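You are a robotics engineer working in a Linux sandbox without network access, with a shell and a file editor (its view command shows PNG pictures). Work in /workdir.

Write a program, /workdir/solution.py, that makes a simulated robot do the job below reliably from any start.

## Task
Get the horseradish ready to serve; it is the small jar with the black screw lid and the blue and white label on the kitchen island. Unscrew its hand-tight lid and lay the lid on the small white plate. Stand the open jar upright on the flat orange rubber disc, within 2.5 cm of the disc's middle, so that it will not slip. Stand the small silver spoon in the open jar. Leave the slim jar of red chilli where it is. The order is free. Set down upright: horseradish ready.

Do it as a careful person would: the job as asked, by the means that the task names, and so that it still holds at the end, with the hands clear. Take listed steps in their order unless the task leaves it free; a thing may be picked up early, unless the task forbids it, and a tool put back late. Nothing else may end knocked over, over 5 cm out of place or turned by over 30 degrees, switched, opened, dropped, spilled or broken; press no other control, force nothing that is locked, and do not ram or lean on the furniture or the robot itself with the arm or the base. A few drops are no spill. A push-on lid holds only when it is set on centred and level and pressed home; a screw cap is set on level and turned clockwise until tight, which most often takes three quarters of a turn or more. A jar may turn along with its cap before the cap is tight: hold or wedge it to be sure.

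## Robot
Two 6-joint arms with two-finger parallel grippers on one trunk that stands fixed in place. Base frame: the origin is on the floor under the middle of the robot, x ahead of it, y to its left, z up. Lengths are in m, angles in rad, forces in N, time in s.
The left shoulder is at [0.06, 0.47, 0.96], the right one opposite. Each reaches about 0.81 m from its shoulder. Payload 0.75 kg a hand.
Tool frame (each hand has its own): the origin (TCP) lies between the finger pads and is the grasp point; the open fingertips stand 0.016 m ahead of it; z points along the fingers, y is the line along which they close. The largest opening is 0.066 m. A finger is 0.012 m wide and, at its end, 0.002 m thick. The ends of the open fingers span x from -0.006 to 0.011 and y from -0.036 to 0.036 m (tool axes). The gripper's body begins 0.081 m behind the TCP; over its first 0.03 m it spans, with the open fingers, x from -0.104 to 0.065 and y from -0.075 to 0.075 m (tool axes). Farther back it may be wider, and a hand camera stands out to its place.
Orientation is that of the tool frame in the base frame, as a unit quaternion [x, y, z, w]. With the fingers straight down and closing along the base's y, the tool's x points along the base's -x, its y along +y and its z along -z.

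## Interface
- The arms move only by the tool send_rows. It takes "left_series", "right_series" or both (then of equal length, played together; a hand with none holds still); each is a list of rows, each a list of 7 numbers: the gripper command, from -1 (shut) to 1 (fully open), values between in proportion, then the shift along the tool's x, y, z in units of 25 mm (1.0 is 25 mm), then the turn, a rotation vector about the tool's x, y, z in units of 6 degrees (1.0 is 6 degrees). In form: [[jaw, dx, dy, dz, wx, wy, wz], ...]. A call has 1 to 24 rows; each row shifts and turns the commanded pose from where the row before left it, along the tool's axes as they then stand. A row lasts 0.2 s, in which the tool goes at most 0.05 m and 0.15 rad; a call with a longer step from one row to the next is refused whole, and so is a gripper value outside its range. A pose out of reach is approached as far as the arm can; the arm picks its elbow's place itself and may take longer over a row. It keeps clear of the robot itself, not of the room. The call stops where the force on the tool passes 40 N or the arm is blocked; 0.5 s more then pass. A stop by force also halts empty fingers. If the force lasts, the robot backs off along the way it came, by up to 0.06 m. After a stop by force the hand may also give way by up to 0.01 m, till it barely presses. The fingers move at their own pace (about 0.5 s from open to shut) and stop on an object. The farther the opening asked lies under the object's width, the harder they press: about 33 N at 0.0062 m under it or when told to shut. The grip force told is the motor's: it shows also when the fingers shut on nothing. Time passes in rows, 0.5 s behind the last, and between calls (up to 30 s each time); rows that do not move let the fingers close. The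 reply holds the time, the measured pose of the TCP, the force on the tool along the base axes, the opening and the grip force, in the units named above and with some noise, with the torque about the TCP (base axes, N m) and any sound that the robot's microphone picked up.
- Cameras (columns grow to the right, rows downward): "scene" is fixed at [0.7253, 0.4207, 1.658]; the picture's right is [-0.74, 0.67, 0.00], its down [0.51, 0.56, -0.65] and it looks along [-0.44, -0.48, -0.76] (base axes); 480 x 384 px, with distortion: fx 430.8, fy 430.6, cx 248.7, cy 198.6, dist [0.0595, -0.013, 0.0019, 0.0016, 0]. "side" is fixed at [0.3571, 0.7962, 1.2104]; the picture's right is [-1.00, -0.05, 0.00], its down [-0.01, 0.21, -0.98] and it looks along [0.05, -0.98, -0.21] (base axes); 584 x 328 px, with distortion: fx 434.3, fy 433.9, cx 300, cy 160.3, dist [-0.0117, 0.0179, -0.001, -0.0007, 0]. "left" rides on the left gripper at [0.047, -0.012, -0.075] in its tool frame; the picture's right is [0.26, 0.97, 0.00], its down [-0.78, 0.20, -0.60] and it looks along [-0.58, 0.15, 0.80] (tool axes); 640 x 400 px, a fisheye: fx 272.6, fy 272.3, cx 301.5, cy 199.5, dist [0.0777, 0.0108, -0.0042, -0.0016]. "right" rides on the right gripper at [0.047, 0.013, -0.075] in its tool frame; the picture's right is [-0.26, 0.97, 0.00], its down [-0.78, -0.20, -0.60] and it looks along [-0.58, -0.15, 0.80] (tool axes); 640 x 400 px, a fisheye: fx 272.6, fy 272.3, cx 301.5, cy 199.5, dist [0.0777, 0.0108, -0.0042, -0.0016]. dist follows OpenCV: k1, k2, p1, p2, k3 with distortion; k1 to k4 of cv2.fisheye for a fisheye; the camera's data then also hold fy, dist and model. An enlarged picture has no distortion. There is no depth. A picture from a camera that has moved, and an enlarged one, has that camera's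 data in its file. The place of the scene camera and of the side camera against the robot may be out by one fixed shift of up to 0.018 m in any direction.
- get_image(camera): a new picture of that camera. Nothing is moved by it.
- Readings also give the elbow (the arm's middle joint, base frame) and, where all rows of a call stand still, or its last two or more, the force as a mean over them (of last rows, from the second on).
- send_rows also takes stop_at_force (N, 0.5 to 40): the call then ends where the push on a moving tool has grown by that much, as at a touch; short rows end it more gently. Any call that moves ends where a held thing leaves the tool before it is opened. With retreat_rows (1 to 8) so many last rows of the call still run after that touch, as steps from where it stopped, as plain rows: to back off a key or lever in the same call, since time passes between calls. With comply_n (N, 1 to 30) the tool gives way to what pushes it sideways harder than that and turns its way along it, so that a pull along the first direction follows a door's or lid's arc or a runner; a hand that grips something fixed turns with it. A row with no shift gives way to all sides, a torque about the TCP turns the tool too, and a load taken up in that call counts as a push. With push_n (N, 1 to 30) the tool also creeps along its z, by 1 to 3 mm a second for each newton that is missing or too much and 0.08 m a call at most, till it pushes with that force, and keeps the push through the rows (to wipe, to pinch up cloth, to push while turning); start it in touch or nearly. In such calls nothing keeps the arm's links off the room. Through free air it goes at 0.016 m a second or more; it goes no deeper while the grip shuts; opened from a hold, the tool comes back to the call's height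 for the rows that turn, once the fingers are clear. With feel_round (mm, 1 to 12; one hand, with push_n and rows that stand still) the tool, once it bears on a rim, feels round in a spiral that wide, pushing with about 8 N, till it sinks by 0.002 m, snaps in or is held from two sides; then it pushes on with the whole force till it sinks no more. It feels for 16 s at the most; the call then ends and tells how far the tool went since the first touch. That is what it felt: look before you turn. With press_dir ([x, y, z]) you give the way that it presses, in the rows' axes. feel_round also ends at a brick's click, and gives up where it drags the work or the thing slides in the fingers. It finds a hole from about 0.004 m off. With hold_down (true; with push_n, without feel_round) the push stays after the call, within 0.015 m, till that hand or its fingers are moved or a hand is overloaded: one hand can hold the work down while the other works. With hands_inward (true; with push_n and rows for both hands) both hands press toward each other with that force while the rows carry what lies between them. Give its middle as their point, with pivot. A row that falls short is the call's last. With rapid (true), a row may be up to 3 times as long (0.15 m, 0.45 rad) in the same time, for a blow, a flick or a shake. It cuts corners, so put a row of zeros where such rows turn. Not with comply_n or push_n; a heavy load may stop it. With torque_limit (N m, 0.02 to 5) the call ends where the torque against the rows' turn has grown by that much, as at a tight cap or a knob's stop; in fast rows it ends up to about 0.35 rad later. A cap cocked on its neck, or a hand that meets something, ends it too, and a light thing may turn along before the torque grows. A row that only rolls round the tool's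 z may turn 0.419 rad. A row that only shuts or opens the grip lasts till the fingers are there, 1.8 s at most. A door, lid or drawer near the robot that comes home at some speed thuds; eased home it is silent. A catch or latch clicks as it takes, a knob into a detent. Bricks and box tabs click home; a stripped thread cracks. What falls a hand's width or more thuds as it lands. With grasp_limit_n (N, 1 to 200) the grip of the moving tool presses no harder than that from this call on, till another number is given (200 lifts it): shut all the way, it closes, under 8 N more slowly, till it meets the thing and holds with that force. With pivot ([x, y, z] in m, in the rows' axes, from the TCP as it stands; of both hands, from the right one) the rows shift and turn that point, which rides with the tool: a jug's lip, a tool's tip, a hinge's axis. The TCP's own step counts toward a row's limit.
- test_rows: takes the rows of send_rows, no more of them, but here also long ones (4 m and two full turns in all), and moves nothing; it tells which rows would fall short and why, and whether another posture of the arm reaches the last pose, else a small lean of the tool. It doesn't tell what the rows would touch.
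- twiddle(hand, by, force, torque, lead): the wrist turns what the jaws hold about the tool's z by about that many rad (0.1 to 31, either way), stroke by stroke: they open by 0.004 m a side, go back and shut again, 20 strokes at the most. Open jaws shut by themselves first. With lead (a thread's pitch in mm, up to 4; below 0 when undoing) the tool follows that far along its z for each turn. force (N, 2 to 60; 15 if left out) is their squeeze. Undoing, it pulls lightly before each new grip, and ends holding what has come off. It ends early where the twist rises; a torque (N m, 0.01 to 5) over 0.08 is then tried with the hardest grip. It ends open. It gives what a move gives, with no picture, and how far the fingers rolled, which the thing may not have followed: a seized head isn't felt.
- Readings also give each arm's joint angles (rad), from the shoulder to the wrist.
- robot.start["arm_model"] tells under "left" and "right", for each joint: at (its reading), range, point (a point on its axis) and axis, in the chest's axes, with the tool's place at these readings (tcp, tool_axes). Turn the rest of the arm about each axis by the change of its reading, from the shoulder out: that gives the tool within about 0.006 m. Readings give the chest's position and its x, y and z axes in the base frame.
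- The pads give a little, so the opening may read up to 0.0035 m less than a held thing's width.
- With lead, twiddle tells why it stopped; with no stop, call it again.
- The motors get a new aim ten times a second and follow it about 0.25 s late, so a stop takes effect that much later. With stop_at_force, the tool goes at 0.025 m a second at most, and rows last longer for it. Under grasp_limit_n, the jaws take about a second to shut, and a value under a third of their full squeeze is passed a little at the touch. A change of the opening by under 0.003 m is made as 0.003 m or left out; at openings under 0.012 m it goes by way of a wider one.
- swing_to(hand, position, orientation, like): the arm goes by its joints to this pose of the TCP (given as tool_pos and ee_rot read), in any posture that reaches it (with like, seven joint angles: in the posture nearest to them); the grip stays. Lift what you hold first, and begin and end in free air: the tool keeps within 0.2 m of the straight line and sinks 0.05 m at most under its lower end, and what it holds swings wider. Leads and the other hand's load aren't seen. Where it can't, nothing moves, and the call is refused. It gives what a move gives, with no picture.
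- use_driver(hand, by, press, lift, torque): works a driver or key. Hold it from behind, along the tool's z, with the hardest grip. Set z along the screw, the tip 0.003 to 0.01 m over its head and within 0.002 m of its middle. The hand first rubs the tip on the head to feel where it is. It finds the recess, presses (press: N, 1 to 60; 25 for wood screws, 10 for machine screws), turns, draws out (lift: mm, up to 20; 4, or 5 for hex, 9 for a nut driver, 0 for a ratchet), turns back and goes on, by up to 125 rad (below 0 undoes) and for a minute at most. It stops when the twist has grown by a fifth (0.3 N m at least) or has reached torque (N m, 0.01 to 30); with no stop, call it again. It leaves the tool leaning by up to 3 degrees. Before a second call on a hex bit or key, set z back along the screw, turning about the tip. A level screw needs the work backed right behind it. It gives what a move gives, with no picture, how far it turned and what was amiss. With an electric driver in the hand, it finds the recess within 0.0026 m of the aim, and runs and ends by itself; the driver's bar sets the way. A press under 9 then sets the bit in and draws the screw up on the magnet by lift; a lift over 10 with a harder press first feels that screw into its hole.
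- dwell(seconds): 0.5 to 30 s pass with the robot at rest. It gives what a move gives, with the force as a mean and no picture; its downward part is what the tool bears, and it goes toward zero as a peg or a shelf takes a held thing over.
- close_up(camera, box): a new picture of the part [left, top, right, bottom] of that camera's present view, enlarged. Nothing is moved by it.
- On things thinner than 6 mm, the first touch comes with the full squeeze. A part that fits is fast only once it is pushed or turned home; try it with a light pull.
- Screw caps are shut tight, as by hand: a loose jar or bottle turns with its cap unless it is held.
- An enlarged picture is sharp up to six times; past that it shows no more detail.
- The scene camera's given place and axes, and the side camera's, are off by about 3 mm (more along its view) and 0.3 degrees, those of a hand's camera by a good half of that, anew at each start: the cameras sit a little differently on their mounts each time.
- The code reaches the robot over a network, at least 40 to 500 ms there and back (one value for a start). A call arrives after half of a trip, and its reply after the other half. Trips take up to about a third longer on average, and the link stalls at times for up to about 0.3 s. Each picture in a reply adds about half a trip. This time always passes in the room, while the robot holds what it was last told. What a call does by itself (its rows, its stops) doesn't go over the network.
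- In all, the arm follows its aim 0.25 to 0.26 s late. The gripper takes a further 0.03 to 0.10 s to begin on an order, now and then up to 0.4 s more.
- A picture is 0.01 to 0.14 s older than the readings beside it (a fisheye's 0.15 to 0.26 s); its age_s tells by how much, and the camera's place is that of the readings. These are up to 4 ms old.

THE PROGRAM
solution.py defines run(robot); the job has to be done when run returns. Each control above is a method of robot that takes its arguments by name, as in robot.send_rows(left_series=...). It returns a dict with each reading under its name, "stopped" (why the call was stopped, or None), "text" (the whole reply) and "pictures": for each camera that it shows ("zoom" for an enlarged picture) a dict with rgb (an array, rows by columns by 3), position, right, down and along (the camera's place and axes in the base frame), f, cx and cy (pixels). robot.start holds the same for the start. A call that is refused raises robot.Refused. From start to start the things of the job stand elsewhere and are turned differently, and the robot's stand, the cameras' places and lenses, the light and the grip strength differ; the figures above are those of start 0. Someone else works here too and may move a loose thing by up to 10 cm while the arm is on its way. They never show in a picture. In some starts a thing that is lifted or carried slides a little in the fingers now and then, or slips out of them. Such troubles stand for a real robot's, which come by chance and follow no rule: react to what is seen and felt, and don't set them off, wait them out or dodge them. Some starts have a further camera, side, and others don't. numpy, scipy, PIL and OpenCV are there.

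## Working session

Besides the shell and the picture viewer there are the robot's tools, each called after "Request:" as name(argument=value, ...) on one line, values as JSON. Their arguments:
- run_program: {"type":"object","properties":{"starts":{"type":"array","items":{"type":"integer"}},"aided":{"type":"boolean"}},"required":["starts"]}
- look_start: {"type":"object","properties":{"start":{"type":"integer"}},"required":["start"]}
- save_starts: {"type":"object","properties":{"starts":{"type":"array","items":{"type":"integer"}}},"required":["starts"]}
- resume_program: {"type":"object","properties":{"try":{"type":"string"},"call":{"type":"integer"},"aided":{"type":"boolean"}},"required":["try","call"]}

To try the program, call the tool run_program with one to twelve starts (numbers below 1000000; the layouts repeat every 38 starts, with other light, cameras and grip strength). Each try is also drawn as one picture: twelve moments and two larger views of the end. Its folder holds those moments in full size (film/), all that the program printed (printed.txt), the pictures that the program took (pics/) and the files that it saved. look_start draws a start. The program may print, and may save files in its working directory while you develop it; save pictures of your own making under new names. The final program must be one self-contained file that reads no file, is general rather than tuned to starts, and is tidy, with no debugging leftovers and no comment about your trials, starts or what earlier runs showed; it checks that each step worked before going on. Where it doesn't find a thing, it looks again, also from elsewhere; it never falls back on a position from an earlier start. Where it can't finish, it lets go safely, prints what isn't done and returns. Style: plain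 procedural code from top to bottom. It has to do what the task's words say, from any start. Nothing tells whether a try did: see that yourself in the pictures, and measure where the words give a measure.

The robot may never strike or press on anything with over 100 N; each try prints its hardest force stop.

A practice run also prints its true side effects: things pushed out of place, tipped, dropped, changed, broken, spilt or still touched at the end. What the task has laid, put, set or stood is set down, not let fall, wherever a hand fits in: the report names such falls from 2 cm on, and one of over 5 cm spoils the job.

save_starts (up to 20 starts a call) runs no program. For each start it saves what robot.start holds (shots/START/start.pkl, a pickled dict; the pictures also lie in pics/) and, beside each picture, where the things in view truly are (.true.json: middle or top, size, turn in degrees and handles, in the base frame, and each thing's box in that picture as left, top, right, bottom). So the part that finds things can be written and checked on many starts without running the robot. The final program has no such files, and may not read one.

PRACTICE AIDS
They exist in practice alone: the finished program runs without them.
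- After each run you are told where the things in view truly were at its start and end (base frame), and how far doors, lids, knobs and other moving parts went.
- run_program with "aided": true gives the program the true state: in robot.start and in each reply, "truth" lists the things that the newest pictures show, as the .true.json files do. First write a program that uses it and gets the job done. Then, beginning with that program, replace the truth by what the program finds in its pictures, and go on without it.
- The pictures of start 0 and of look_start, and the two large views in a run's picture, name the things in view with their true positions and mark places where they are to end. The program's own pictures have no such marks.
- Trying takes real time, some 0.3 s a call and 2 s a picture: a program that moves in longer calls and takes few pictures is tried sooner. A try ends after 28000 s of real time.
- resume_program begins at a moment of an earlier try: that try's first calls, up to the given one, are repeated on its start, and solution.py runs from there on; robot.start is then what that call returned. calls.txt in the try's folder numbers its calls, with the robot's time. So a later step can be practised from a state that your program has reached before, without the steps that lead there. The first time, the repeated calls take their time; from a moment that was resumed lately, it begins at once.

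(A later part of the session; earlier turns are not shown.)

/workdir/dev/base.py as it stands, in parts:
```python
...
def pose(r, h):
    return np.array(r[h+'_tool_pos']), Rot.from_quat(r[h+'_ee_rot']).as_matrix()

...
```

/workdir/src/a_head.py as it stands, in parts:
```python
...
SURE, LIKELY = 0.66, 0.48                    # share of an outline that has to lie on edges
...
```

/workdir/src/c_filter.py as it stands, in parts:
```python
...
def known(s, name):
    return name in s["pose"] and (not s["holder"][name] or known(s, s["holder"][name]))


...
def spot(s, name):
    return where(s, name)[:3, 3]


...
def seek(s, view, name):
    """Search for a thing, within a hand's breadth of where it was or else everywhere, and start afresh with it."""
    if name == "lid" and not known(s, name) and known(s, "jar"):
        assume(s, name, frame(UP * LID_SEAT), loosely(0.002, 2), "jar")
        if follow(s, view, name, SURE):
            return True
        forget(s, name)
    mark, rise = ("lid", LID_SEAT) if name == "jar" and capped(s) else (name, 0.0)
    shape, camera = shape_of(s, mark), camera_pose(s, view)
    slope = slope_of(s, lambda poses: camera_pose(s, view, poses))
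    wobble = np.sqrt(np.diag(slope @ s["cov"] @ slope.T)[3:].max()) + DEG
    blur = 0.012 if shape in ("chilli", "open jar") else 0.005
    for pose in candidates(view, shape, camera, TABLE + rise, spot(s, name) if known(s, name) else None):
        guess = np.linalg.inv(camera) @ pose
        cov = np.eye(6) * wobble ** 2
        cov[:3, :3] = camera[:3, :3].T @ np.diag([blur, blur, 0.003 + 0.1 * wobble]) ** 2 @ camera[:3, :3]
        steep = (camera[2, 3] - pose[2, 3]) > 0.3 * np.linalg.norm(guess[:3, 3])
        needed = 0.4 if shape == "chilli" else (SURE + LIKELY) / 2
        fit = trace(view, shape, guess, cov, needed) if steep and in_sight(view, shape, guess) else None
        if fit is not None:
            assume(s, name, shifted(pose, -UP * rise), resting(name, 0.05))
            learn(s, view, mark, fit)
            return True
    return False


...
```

```bash
cd /workdir; cat src/e_task.py
```

```text
# ---------------------------------------------------------------- finding things

def viewpoint(s, hand, index):
    x, y, z, heading, pitch = VIEWPOINTS[index]
    side = s["arm"][hand]["side"]
    return frame([x, side * y, z], pointing(side * heading * DEG, pitch * DEG))


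def other(hand):
    return HANDS[hand == "left"]


def park(s, hand, index=0):
    goal = viewpoint(s, hand, index)
    if np.abs(difference(where(s, hand), goal) / loosely(0.03, 10)).max() > 1:
        travel(s, hand, goal)


def find(s, hand, name):
    """Look for a thing from one viewpoint after another: first near where it was, then everywhere."""
    for _ in range(1 + known(s, name)):
        for index in range(len(VIEWPOINTS)):
            for eye in (hand, other(hand)):
                park(s, eye, index)
                if name in look(s, eye, name):
                    return
        if name in look(s, "scene", name):
            return
        if known(s, name):
            forget(s, name)


def survey(s):
    """Move the hands out of the way and see where everything is."""
    shown = set()
    for camera, names in (("scene", ("plate", "disc", "spoon")), ("right", ("plate", "jar", "chilli")),
                          ("left", ("disc", "spoon", "chilli"))):
        if camera in HANDS:
            park(s, camera)
        shown |= look(s, camera, *[name for name in names if not known(s, name)])
    for hand, name in (("right", "jar"), ("right", "plate"), ("left", "disc"), ("right", "lid"), ("left", "spoon")):
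        if name not in shown and not (name == "lid" and capped(s)):
            find(s, hand, name)
    for hand in HANDS:
        park(s, hand)


def stays(s, name, *cameras, within=0.02):
    """Whether one of these cameras shows a thing near where it was thought to be."""
    expected = spot(s, name)
    return any(name in look(s, camera, name) for camera in cameras) and np.linalg.norm(spot(s, name) - expected) < within


def close_in(s, hand, name, grasp, offsets):
    """Near a thing in stages, looking at each; grasp gives the hand's pose for the thing's. False if it has gone."""
    travel(s, hand, shifted(grasp(where(s, name)), offsets[0]))
    for offset in offsets[1:]:
        if not stays(s, name, hand):
            return False
        if not settle(s, hand, shifted(grasp(where(s, name)), offset), 0.001 + 0.05 * np.linalg.norm(offset)):
            return False
    return True


# ---------------------------------------------------------------- holding things

def holds(s, hand, name):
    low, high = GRIP_WIDTH[name]
    return low < opening(s, hand) < high


def shut_on(s, hand, name):
    set_jaws(s, hand, 0)
    if holds(s, hand, name):
        take(s, hand, name)
    return holds(s, hand, name)


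def still_holds(s, hand, name):
    """Whether a carried thing is still in the hand; a look tells how far it has slid there."""
    if holds(s, hand, name):
        doubt(s, name, [0.003, 0.0005, 0.003, 0.5 * DEG, 4 * DEG, 0.5 * DEG])
        look(s, hand)
        return True
    if name == "jar":
        leave(s, name, TABLE)
        doubt(s, name, resting(name, 0.015))
    else:
        forget(s, name)
    set_jaws(s, hand, FULL_OPENING)
    back_off(s, hand)
    return False


def upright_at(grip, axes, foot, heading):
    """The hand's pose, along a heading and with axes near the given ones, that has a held round thing upright on foot."""
    axes = leaning(axes @ grip[:3, 2]) @ axes
    axes = turn(UP * (heading + np.pi / 2 - heading_of(axes[:, 1]))) @ axes
    return frame(foot - axes @ grip[:3, 3], axes)


def plan_set_down(s, hand, pose, grip, support):
    """The merit and the pose of the best way for a hand, now at a pose, to stand what it grips on a support."""
    now = heading_of(pose[:3, 1]) - np.pi / 2
    options = []
    for heading in now + np.arange(-90, 91, 5) * DEG:
        for short in (0.0, 0.006, 0.012):
            goal = upright_at(grip, pose[:3, :3], spot(s, support) + UP * TOP[support] - short * level(heading), heading)
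            worth = merit(s, hand, [goal], support, "jar" if support == "disc" else "lid")
            options.append((worth - 0.05 * abs(heading - now) - 40 * short, worth, goal))
    return max(options, key=lambda option: option[0])[1:]


def press_down(s, hand, pushes=3):
    """Lower a hand till it lags behind its aim, as it does once it or its load stands on something."""
    for _ in range(pushes):
        goal = shifted(where(s, hand), -UP * 0.012)
        if not move(s, hand, goal, step=0.004, touching=True) or spot(s, hand)[2] - goal[2, 3] > 0.005:
            break


def set_down(s, hand, name, support, rise):
    """Carry a round thing to a rise over a support, make sure of both, and stand it on the support's middle."""
    def plan():
        return plan_set_down(s, hand, where(s, hand), s["pose"][name], support)

    for _ in range(4):
        worth, goal = plan()
        if worth < 0:
            return
        expected = spot(s, support)
        travel(s, hand, shifted(goal, UP * rise), margin=0.012, step=0.015)
        if not still_holds(s, hand, name):
            return
        any(support in look(s, camera, support) for camera in ("right", "scene", "left"))
        if np.linalg.norm(spot(s, support) - expected) < 0.01:
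            break
    settle(s, hand, shifted(plan()[1], UP * 0.006), 0.002)
    press_down(s, hand)
    if holds(s, hand, name) or still_holds(s, hand, name):
        let_go(s, hand, name, spot(s, support)[2] + TOP[support])
        back_off(s, hand)
        look(s, hand)


def let_go(s, hand, name, floor):
    move(s, hand, where(s, hand), touching=True)
    set_jaws(s, hand, GRIP_WIDTH[name][1] + 0.008)
    leave(s, name, floor)


def back_off(s, hand):
    """Draw the open fingers back along themselves and a little up."""
    pose = where(s, hand)
    back = -pose[:3, 2]
    move(s, hand, shifted(pose, 0.03 * back), shifted(pose, 0.075 * back + UP * 0.02))
    set_jaws(s, hand, FULL_OPENING)


def free_hands(s):
    """Put down whatever is still held, where it is."""
    for name in GRIP_WIDTH:
        hand = s["holder"].get(name)
        if hand in HANDS:
            press_down(s, hand, 20)
            let_go(s, hand, name, TABLE)
            back_off(s, hand)


def pinch(s, hand, name, grasp):
    """Pick a flat thing off what it lies on, with the fingertips down on that; False if it was missed."""
    behind = -grasp(where(s, name))[:3, 2] * [1, 1, 0]
    if close_in(s, hand, name, grasp, [UP * 0.075 + 0.08 * behind, UP * 0.025, UP * 0.005]):
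        set_jaws(s, hand, GRIP_WIDTH[name][1] + 0.014)
        press_down(s, hand)
        move(s, hand, shifted(where(s, hand), -UP * 0.002), touching=True)
        look(s, hand)
        if shut_on(s, hand, name):
            move(s, hand, shifted(where(s, hand), UP * 0.02), step=0.008)
            return still_holds(s, hand, name)
        set_jaws(s, hand, GRIP_WIDTH[name][1] + 0.014)
    back_off(s, hand)
    return False


# ---------------------------------------------------------------- the jar and its lid

def jar_grasp(jar, heading, pitch=29 * DEG, height=0.031):
    return frame(jar[:3, 3] + UP * height, pointing(heading, pitch))


def lid_grasp(lid, heading, pitch):
    axes = pointing(heading, pitch)
    return frame(lid[:3, 3], leaning(UP, lid[:3, 2])) @ frame(UP * 0.0075 - 0.009 * axes[:, 2], axes)


def jar_approach(heading):
    return [UP * up - back * level(heading) for back, up in ((0.10, 0.055), (0.052, 0.012), (0, 0))]


def jar_merit(s, hand, grasp, heading):
    return merit(s, hand, [shifted(grasp, offset) for offset in jar_approach(heading)], "jar", "lid" if capped(s) else None,
                 "spoon" if s["holder"].get("spoon") else None)


def grip_jar(s, hand, heading, *style):
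    """Shut a hand on the standing jar from the side; False if the jar was not where expected."""
    if close_in(s, hand, "jar", lambda jar: jar_grasp(jar, heading, *style), jar_approach(heading)) and shut_on(s, hand, "jar"):
        return True
    set_jaws(s, hand, FULL_OPENING)
    back_off(s, hand)
    return False


def plan_unscrewing(s, foot):
    """The merit of the best way to open a jar at foot, the left hand's heading, and the right hand's stroke and pitch."""
    options = []
    for heading in np.arange(-135, -40, 5) * DEG:
        steady = jar_merit(s, "left", jar_grasp(frame(foot), heading), heading)
        for first, last, pitch in ((-30, 30, 65), (-36, 20, 65), (-32, 24, 57), (-36, 10, 57), (-36, 6, 50)):
            stroke = heading + np.pi + np.array([first, last]) * DEG
            poses = [lid_grasp(frame(foot + UP * (LID_SEAT + up)), end, pitch * DEG) for end in stroke for up in (0, 0.025)]
            worth = min(steady, ease(s, "right", poses) / 0.25)
            cost = 0.008 * (95 - last - pitch) + 0.1 * abs(heading + np.pi / 2)
            options.append((worth - cost, worth, heading, stroke, pitch * DEG))
    return max(options, key=lambda option: option[0])[1:]


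def lid_comes_off(s):
    """Pull lightly on the gripped lid while the left hand keeps the jar down."""
    start = where(s, "right")
    gap = start[2, 3] - spot(s, "left")[2]
    for needed in (0.005, 0.014):
        move(s, "right", shifted(where(s, "right"), UP * 0.012), step=0.006, touching=True)
        if spot(s, "right")[2] - spot(s, "left")[2] - gap < needed:
            move(s, "right", start, step=0.006, touching=True)
            return False
    return True


def reseat_jar(s, heading):
    """Let the jar stand by itself and take a fresh grip on it."""
    let_go(s, "left", "jar", TABLE)
    if "jar" in look(s, "left"):
        settle(s, "left", jar_grasp(where(s, "jar"), heading))
    if not shut_on(s, "left", "jar"):
        set_jaws(s, "left", FULL_OPENING)
        back_off(s, "left")
        return False
    press_down(s, "left")
    look(s, "left")
    return True


def unscrew(s, heading, stroke, pitch):
    """Turn the lid of the held jar stroke by stroke; tells whether it has come off in the right hand."""
    settle(s, "right", shifted(lid_grasp(where(s, "lid"), stroke[0], pitch), UP * 0.022), 0.002)
    for count in range(14):
        for _ in range(3):
            look(s, "right")
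            goal = lid_grasp(where(s, "lid"), stroke[0], pitch)
            error = np.linalg.norm(goal[:3, 3] - spot(s, "right"))
            settle(s, "right", goal, 0.0015)
            if error < 0.008:
                break
        set_jaws(s, "right", 0)
        if holds(s, "right", "lid"):
            lid = where(s, "lid")
            grip = np.linalg.inv(lid) @ where(s, "right")
            arc = [lid @ frame(np.zeros(3), turn(UP * angle)) @ grip for angle in np.linspace(0, stroke[1] - stroke[0], 13)]
            move(s, "right", *arc[1:], touching=True)
            if count >= 2 and holds(s, "right", "lid") and lid_comes_off(s):
                assume(s, "lid", np.linalg.inv(grip), loosely(0.002, 2), "right")
                return True
            set_jaws(s, "right", FULL_OPENING)
            move(s, "right", *arc[::-1], step=0.025)
        else:
            set_jaws(s, "right", FULL_OPENING)
        doubt(s, "jar", [0.002, 0.001, 0.003, DEG, 2.5 * DEG, DEG])
        doubt(s, "lid", [0.0002, 0.0002, 0.0007, 0.003, 0.003, 0])
        for hand in HANDS:
            doubt(s, hand, loosely(0.0007, 0.3))
        look(s, "left")
        slid = difference(where(s, "left"), jar_grasp(where(s, "jar"), heading))
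        if np.linalg.norm(slid[:2]) > 0.006 or where(s, "jar")[2, 2] < np.cos(4 * DEG):
            if not reseat_jar(s, heading):
                break
    back_off(s, "right")
    return False


def open_jar(s):
    """Hold the jar down with the left hand and take its lid off with the right; tells whether that worked."""
    _, heading, stroke, pitch = plan_unscrewing(s, spot(s, "jar"))
    travel(s, "right", shifted(lid_grasp(where(s, "lid"), stroke[0], pitch), UP * 0.055 - 0.04 * level(stroke[0])))
    if not stays(s, "jar", "right") or not grip_jar(s, "left", heading):
        return False
    press_down(s, "left")
    look(s, "left")
    return unscrew(s, heading, stroke, pitch) and still_holds(s, "right", "lid")


def pick_lid(s):
    """Pick up the loose lid with the hand that can best take it to the plate; gives that hand, or None."""
    def grasp(lid, heading):
        axes = pointing(heading, 75 * DEG)
        return frame(lid[:3, 3] - axes @ [0.005, 0, 0.014] + UP * 0.002, axes)

    options = []
    for hand in HANDS:
        for heading in np.arange(-120, 121, 15) * DEG:
            pose = grasp(where(s, "lid"), heading)
            onward = plan_set_down(s, hand, pose, np.linalg.inv(pose) @ where(s, "lid"), "plate")[0]
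            tips = height_over(s, hand, placed(pose, both_sides(FINGERTIPS)), 0.012, "lid")
            worth = min(merit(s, hand, [pose], "lid"), onward, 1 + tips / 0.02)
            options.append((worth - 0.1 * abs(heading + s["arm"][hand]["side"] * 50 * DEG), hand, heading))
    _, hand, heading = max(options)
    return hand if pinch(s, hand, "lid", lambda lid: grasp(lid, heading)) else None


def lid_to_plate(s):
    hand = ("right" if open_jar(s) else None) if capped(s) else pick_lid(s)
    if hand:
        set_down(s, hand, "lid", "plate", 0.04)


def fetch_jar(s):
    """Grip the jar with the hand, and from the side, that can best stand it on the disc."""
    options = []
    for hand in HANDS:
        side = s["arm"][hand]["side"]
        for heading in side * np.arange(-120, 31, 15) * DEG:
            for pitch, height in ((29 * DEG, 0.031), (19 * DEG, 0.044)):
                pose = jar_grasp(where(s, "jar"), heading, pitch, height)
                worth = jar_merit(s, hand, pose, heading)
                if worth > 0:
                    worth = min(worth, plan_set_down(s, hand, pose, np.linalg.inv(pose) @ where(s, "jar"), "disc")[0])
                options.append((worth + 0.5 * pitch - 0.1 * abs(heading + side * 60 * DEG), hand, heading, pitch, height))
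    return grip_jar(s, *max(options)[1:])


def jar_to_disc(s):
    if carrier(s, "jar") or fetch_jar(s):
        hand = carrier(s, "jar")
        park(s, other(hand))
        look(s, other(hand), "disc")
        set_down(s, hand, "jar", "disc", 0.012)


# ---------------------------------------------------------------- the spoon

def spoon_grasp(spoon, pitch):
    """The fingertips on the table either side of the handle's end, leaning toward the bowl."""
    axes = pointing(heading_of(spoon[:3, 0]), pitch)
    return frame(placed(spoon, [-0.048, 0, 0]) - axes @ [0.005, 0, 0.014] + UP * 0.003 * np.cos(pitch), axes)


def spoon_in_jar_pose(s, grip, heading, lean, height):
    """The hand's pose that has the spoon lean along a heading, its tip at a height on the way into the jar."""
    axes = pointing(heading, np.pi / 2 - lean)
    spoon = frame(np.zeros(3), np.column_stack([axes[:, 2], -axes[:, 1], axes[:, 0]]))
    tip = spot(s, "jar") + UP * height + level(heading) * 0.007 * max(0, 1 - height / 0.086)
    return shifted(spoon, tip - placed(spoon, SPOON[0])) @ np.linalg.inv(grip)


def plan_spoon_way(s, grip):
    """The merit, heading and lean of the best way to put a spoon that is held so into the jar."""
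    options = []
    for heading in np.arange(-110, 31, 5) * DEG:
        for lean in np.array([0, 5, 10, 15]) * DEG:
            poses = [spoon_in_jar_pose(s, grip, heading, lean, height) for height in (0.006, 0.05, 0.1)]
            options.append((merit(s, "left", poses, "jar") - 0.5 * lean - 0.05 * abs(heading + 60 * DEG), heading, lean))
    return max(options)


def pick_spoon(s):
    """Pinch the end of the spoon's handle so that it can be stood in the jar."""
    options = []
    for pitch in np.array([55, 62, 69, 76]) * DEG:
        grasp = spoon_grasp(where(s, "spoon"), pitch)
        onward = plan_spoon_way(s, np.linalg.inv(grasp) @ where(s, "spoon"))[0]
        options.append((min(merit(s, "left", [grasp, shifted(grasp, UP * 0.03)], "spoon"), onward) + 0.4 * pitch, pitch))
    pitch = max(options)[1]
    return pinch(s, "left", "spoon", lambda spoon: spoon_grasp(spoon, pitch))


def watch_jar(s, heading):
    """Aim the right camera at the jar, from aside of a left hand that comes along a heading."""
    for angle in heading + np.array([125, 110, 140]) * DEG:
        pose = frame(spot(s, "jar") + UP * 0.17 - 0.15 * level(angle), pointing(angle, 55 * DEG))
        if ease(s, "right", [pose]) > 0.05:
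            travel(s, "right", pose)
            return
    park(s, "right")


def spoon_to_jar(s):
    """Pick the spoon up, line its tip up over the jar's mouth, and lower it to the bottom."""
    def pose_at(height):
        return spoon_in_jar_pose(s, s["pose"]["spoon"], heading, lean, height)

    if not pick_spoon(s):
        return
    for _ in range(3):
        _, heading, lean = plan_spoon_way(s, s["pose"]["spoon"])
        expected = spot(s, "jar")
        watch_jar(s, heading)
        look(s, "right", "jar")
        travel(s, "left", shifted(pose_at(0.1), -0.04 * level(heading)), margin=0.025, step=0.02)
        if not still_holds(s, "left", "spoon"):
            return
        look(s, "right", "jar")
        if np.linalg.norm(spot(s, "jar") - expected) < 0.02:
            break
    for height in (0.098, 0.094):
        settle(s, "left", pose_at(height), 0.002)
        if not still_holds(s, "left", "spoon"):
            return
        look(s, "right")
        look(s, "scene")
    settle(s, "left", pose_at(0.09), 0.0015)
    move(s, "left", *[pose_at(height) for height in (0.07, 0.05, 0.03, 0.005)], step=0.006, touching=True)
    look(s, "right")
    set_jaws(s, "left", 0.03)
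    assume(s, "spoon", frame(UP * 0.13), loosely(0.001, 1), "jar")
    back_off(s, "left")
    look(s, "left")
    look(s, "right")


# ---------------------------------------------------------------- the job

def new_state(robot):
    s = {"robot": robot, "pose": {}, "holder": {}, "cov": np.eye(6 * len(BODIES)) * 1e-6,
         "jaw": {hand: 1.0 for hand in HANDS}, "arm": {hand: arm_of(robot.start, hand) for hand in HANDS}}
    note(s, robot.start)
    s["aim"], s["posture"] = {hand: reading(s, hand) for hand in HANDS}, s["joints"]
    for hand in HANDS:
        assume(s, hand, np.eye(4), loosely(0.003, 0.4))
        assume(s, hand + " joints", np.zeros(6), np.array([2, 2, 2, 4, 3, 4]) * DEG)
        # The joints' errors turn the tool far more than they shift it.
        slope = slope_of(s, lambda poses: where(s, hand, poses))[:3]
        s["cov"] = np.linalg.inv(np.linalg.inv(s["cov"]) + slope.T @ slope / 0.007 ** 2)
    assume(s, "scene", np.eye(4), loosely(0.008, 0.3))
    assume(s, "outline", np.eye(4), loosely(0.0006, 0.4))
    assume(s, "lid", frame(UP * LID_SEAT), loosely(0.0003, 0.2), "jar")
    return s


def in_place(s, name):
    """Whether the lid, the jar or the spoon is where it is to end."""
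    support = GOAL[name]
    if not (known(s, name) and known(s, support)) or carrier(s, name):
        return False
    if name == "spoon":
        return s["holder"][name] == support
    apart = np.linalg.norm((spot(s, name) - spot(s, support))[:2])
    return apart < 0.02 if name == "jar" else apart < 0.04 and not capped(s)


def can_start(s, name):
    return known(s, name) and known(s, GOAL[name]) and (name == "lid" or not capped(s))


def run(robot):
    s = new_state(robot)
    steps = {"lid": lid_to_plate, "jar": jar_to_disc, "spoon": spoon_to_jar}
    tries = dict.fromkeys(steps, 0)
    try:
        while True:
            survey(s)
            waiting = [name for name in steps if can_start(s, name) and not in_place(s, name) and tries[name] < 5]
            if not waiting:
                break
            tries[waiting[0]] += 1
            steps[waiting[0]](s)
            if carrier(s, "jar") and waiting[0] == "lid" and in_place(s, "lid") and can_start(s, "jar"):
                jar_to_disc(s)
            free_hands(s)
    except robot.Refused as refusal:
        print("The robot refused a call:", refusal)
        free_hands(s)
    for name in steps:
        if not in_place(s, name):
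            print(f"Not done: the {name} is not {'in' if name == 'spoon' else 'on'} the {GOAL[name]}.")
```

```bash
cd /workdir; cat dev/hook.py dev/build.sh dev/s1.py dev/rp.py
```

```text
# ======== development hook ========
import pickle as _pk, copy as _cp, time as _tm, traceback as _tb
np.set_printoptions(precision=1, suppress=True, linewidth=200)
_LOG = []; _TXT = open('log.txt', 'w'); _SUM = []
def _say(*a, main=False):
    t = ' '.join(str(x) for x in a); _TXT.write(t + '\n'); _TXT.flush()
    if main: _SUM.append(t)
_f = lambda v: '[' + ' '.join('%.1f' % x for x in v) + ']'
_TRUE = {'horseradish jar': ('jar', 0.043), 'lid': ('lid', 0.0065), 'rubber jar ring': ('disc', 0.0015), 'coffee spoon': ('spoon', 0.003), 'small plate': ('plate', 0.011), 'herb jar': ('chilli', 0.042)}
def _wrap():
    g = globals(); o = dict(g)
    cur = {'n': 0, 'true': {}}
    def things(r):
        t = r.get('truth')
        if isinstance(t, dict): t = t.get('things', sum([v for v in t.values() if isinstance(v, list)], []))
        return [x for x in t or [] if x['name'] in _TRUE]
    class Spy:
        def __init__(self, robot): self._r = robot; self.start = robot.start; self.Refused = robot.Refused
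        def __getattr__(self, name):
            f = getattr(self._r, name)
            def call(**kw):
                r = f(**kw); cur['n'] += 1; cur['last'] = r
                if r.get('stopped'): _say('   >> #%d STOP' % cur['n'], r['stopped'][:110], main=True)
                for line in r['text'].split('\n'):
                    k = line.split(':')[0]
                    if name == 'send_rows' and line.strip() and not k.startswith(('stops so far', 'stopped in')) and not k.endswith(('_pos', '_rot', 'force', 'torque', 'opening', 'angles', 'elbow', 'axes', 'position', 'truth', 'time_s', 'z of')):
                        _say('   >> #%d' % cur['n'], line[:160], main=True)
                for t in things(r):
                    n = _TRUE[t['name']][0]; c = np.array(t['centre']); old = cur['true'].get(n); cur['true'][n] = c
                    if old is not None and np.linalg.norm(c - old) > 0.008 and 's' in cur and not carrier(cur['s'], n):
                        _say('   ** #%d' % cur['n'], n, 'MOVED', _f(old * 1000), _f(c * 1000), 'yaw', t['yaw'], 'tilt', t.get('tilt'))
                return r
            return call
    def believable(shape, fit, *a):
        ok = o['believable'](shape, fit, *a)
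        if 'fits' in cur: cur['fits'].append((shape, ok, fit))
        return ok
    def handle_contrast(*a):
        cur['handle'] = o['handle_contrast'](*a); return cur['handle']
    def look(s, camera, *wanted):
        cur['s'] = s
        snap = _cp.deepcopy({k: v for k, v in s.items() if k not in ('robot', 'reply')})
        cur['fits'] = []; cur.pop('handle', None); before = where(s, camera) if camera in HANDS else None
        out = o['look'](s, camera, *wanted)
        snap['reply'] = {k: v for k, v in s['reply'].items() if k != 'pictures'}; snap['joints'] = s['joints']
        _LOG.append(dict(s=snap, camera=camera, wanted=wanted, pic=list(cur['last']['pictures'].values())[0], fits=cur['fits'], after=_cp.deepcopy(s['pose']), cov=s['cov'].copy(), holder=dict(s['holder']), truth=things(cur['last']), call=cur['n']))
        last = {n: (ok, f) for n, ok, f in cur['fits']}
        txt = ' '.join('%s%s%s' % (n.replace('open ', 'o')[:5], '+' if ok else '-', '/'.join('%.0f' % (100 * q) for q in f['shares']) if f else '') for n, (ok, f) in last.items())
        if 'handle' in cur: txt += ' handle %.2f' % cur['handle']
        err = ''
        for t in things(cur['last']):
            n, h = _TRUE[t['name']]
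            if known(s, n) and s['holder'][n] != 'jar':
                e = (placed(where(s, n), [0, 0, h]) - t['centre']) * 1000
                if carrier(s, n) or n == 'jar' or np.abs(e).max() > 9: err += ' %s%s t%s' % (n, _f(e), t.get('tilt'))
        inn = 'inn' + _f(difference(before, where(s, camera)) / loosely(.001, 1)) if camera in HANDS else ''
        _say('L%d #%d t%.0f %s %s| %s | %s%s' % (len(_LOG) - 1, cur['n'], s['reply']['time_s'], camera[0], '' if out >= set(wanted) else 'MISSED %s ' % (set(wanted) - out), txt, inn, ' ERR' + err if err else ''))
        return out
    def send(s, hand, aims, **kw):
        ok = o['send'](s, hand, aims, **kw)
        r = s['reply']
        _say('      #%d' % cur['n'], hand, len(aims), 'at', _f(spot(s, hand) * 1000), 'op %.1f' % (1000 * r[hand + '_opening']), 'other', _f(spot(s, other(hand)) * 1000), 'op %.1f' % (1000 * r[other(hand) + '_opening']))
        return ok
    def settle(s, hand, goal, *a, **kw):
        n = cur['n']; ok = o['settle'](s, hand, goal, *a, **kw)
        now = where(s, hand)
        _say('      settle', hand, ok, 'calls', cur['n'] - n, 'err', _f((now[:3, 3] - goal[:3, 3]) * 1000), _f(turn_between(goal, now) / DEG))
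        return ok
    def traced(name):
        def call(s, *a, **kw):
            _say('== %s' % name, *[x for x in a if isinstance(x, str)], '#%d' % cur['n'], main=name != 'survey')
            if name == 'survey': _LOG.append(dict(step=name, call=cur['n'], s=_cp.deepcopy({k: v for k, v in s.items() if k not in ('robot', 'reply')})))
            return o[name](s, *a, **kw)
        return call
    def shown(name):
        def call(s, *a, **kw):
            r = o[name](s, *a, **kw)
            _say('   %s ->' % name, r if not isinstance(r, tuple) else '%.2f ' % r[0] + ' '.join(str(np.round(np.array(x) / DEG)) for x in r[1:] if np.size(x) < 4), main=name in ('still_holds', 'shut_on', 'close_in') and not r)
            return r
        return call
    def run(robot):
        t0 = _tm.time()
        try:
            spy = Spy(robot)
            if RESUME:
                import base64, zlib
                s = _pk.loads(zlib.decompress(base64.b64decode(RESUME[0]))); s['robot'] = spy; note(s, robot.start); cur['n'] = RESUME[1]
                g['new_state'] = lambda robot: s
            o['run'](spy)
        except Exception:
            _say(_tb.format_exc()[-900:], main=True)
        finally:
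            _say('calls', cur['n'], 'real %.0f s' % (_tm.time() - t0), 'cpu %.0f' % _tm.process_time(), main=True)
            print('; '.join(' '.join(t.split()) for t in _SUM)[-1200:])
            _pk.dump(_LOG, open('log.pkl', 'wb'))
    for name in ('survey', 'find', 'lid_to_plate', 'jar_to_disc', 'spoon_to_jar', 'reseat_jar', 'fetch_jar', 'pick_lid', 'move_jar', 'turn_spoon'):
        if name in o: g[name] = traced(name)
    for name in ('plan_unscrewing', 'plan_spoon_way', 'lid_comes_off', 'shut_on', 'close_in', 'still_holds'):
        if name in o: g[name] = shown(name)
    g.update(look=look, send=send, settle=settle, run=run, believable=believable, handle_contrast=handle_contrast)
_wrap()
#!/bin/bash
# usage: build.sh [final|quiet|verbose] [run folder, call number of a step to resume at]
cd /workdir
cat src/*.py > dev/clean.py
if [ "$1" = final ]; then cp dev/clean.py solution.py
else { cat dev/clean.py; echo; [ "$1" = verbose ] && echo "VERBOSE = True" || echo "VERBOSE = False"
if [ -n "$2" ]; then python3 -c "
import pickle,zlib,base64
e=[e for e in pickle.load(open('runs/$2/log.pkl','rb')) if 'step' in e and e['call']==$3][0]
print('RESUME = (%r, %d)'%(base64.b64encode(zlib.compress(pickle.dumps(e['s']))).decode(),$3))"; else echo "RESUME = None"; fi
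cat dev/hook.py; } > solution.py; fi
python3 -m py_compile solution.py && rm -rf __pycache__
"""Seek every thing everywhere in the replayed looks: hits, misses while in sight, false finds."""
from rp import *
import collections
part=int(sys.argv[1]); only=sys.argv[2].split(','); C=collections.Counter()
for f in sorted(glob.glob(sys.argv[3] if len(sys.argv)>3 else 'replay_*.pkl')):
    last={}
    for i,e in pickle.load(open(f,'rb')).items():
        s0=state(e); cam=e['camera']; key=s0['joints'][cam] if cam in HANDS else s0['joints']['left']
        if cam in last and np.abs(last[cam]-key).max()<.1: continue
        last[cam]=key
        if i%2!=part: continue
        v=make_view(s0,cam,e['pic']); s0['pose']=dict(e['after']); s0['holder']=dict(e['holder']); s0['cov']=e['cov'].copy(); del s0['robot']
        for n in only:
            s=copy.deepcopy(s0)
            if carrier(s,n) or (n=='lid' and capped(s)) or (n=='spoon' and s['holder'].get(n)): continue
            if known(s,n): P=where(s,n)
            else: continue
            m='lid' if n=='jar' and capped(s) else n; sh=shape_of(s,n); vis=in_sight(v,shape_of(s,m),seen_at(s,v,m,s['pose']))
            if n!='jar' or capped(s): forget(s,n)
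            ok=seek(s,v,n); d=np.linalg.norm(spot(s,n)-P[:3,3]) if ok else 0
            r='hit' if ok and d<.012 else 'FALSE' if ok else 'miss' if vis else 'hidden'
            C[sh,cam[0],r]+=1
            if r in('FALSE','miss'): print(f[7:-4],i,cam[0],sh,r,np.round(d*1000),end='; ')
print(); print(sorted(C.items()))
"""Replay helpers: load the current source and a run's log."""
import pickle,glob,copy,sys,os
sys.path.insert(0,'/workdir/dev')
exec(''.join(open(f).read() for f in sorted(glob.glob('/workdir/src/*.py'))))
from mont import mont
np.set_printoptions(precision=1,suppress=True,linewidth=200)
def load(run): return pickle.load(open(glob.glob('/workdir/runs/'+run+'/log.pkl')[0],'rb'))
class Fake:
    def __init__(s,e): s.e=e
    def get_image(s,camera): return dict(s.e['s']['reply'],pictures={camera:s.e['pic']})
def state(e):
    s=copy.deepcopy(e['s']); s['robot']=Fake(e); return s
def draw(view,items,box=None,k=3,gamma=0.6):
    im=(255*(view['rgb'][...,::-1]/255.)**gamma).astype(np.uint8)
    x0,y0,x1,y1=box or (0,0,im.shape[1],im.shape[0])
    im=cv2.resize(im[y0:y1,x0:x1],None,fx=k,fy=k,interpolation=cv2.INTER_CUBIC)
    for sp,col in items:
        for p in sp:
            if np.isfinite(p).all() and np.abs(p).max()<5000: cv2.circle(im,(int((p[0]-x0+.5)*k),int((p[1]-y0+.5)*k)),1,col,-1)
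    return im
def model(view,shape,pose): return np.vstack([pixels(view,placed(pose,p[1])) for p in outline(view,shape,pose)])
```

```bash
cd /workdir; python3 - <<'E'
import re
p='src/c_filter.py'; t=open(p).read()
t=t.replace('''        guess = np.linalg.inv(camera) @ pose
        cov = np.eye(6)''','''        if name == "chilli" and known(s, "disc") and np.linalg.norm(spot(s, "disc") - pose[:3, 3]) < 0.075:
            continue
        guess = np.linalg.inv(camera) @ pose
        cov = np.eye(6)''')
t=t.replace('needed = 0.4 if shape == "chilli"','needed = LIKELY if shape == "chilli"')
open(p,'w').write(t)
E
cd dev; export OMP_NUM_THREADS=1; (python3 s1.py 0 chilli > a.txt 2>&1 &  python3 s1.py 1 chilli > b.txt 2>&1; wait); cat a.txt b.txt
```

```text
007_0 22 s chilli miss 0; 007_0 28 l chilli FALSE 18.0; 007_14 22 l chilli miss 0; 
[(('chilli', 'l', 'FALSE'), 1), (('chilli', 'l', 'hidden'), 21), (('chilli', 'l', 'hit'), 6), (('chilli', 'l', 'miss'), 1), (('chilli', 'r', 'hidden'), 3), (('chilli', 'r', 'hit'), 6), (('chilli', 's', 'hit'), 1), (('chilli', 's', 'miss'), 1)]
007_0 9 r chilli miss 0; 007_0 27 s chilli miss 0; 007_0 33 l chilli FALSE 175.0; 007_0 47 s chilli miss 0; 007_5 9 r chilli miss 0; 007_5 17 r chilli miss 0; 007_5 55 s chilli miss 0; 
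[(('chilli', 'l', 'FALSE'), 1), (('chilli', 'l', 'hidden'), 9), (('chilli', 'r', 'hidden'), 5), (('chilli', 'r', 'hit'), 8), (('chilli', 'r', 'miss'), 3), (('chilli', 's', 'hit'), 1), (('chilli', 's', 'miss'), 3)]
```

```bash
cd /workdir; dev/build.sh quiet; python3 -m pyflakes dev/clean.py 2>&1 | head
```

```text
python3.13: No module named pyflakes
```

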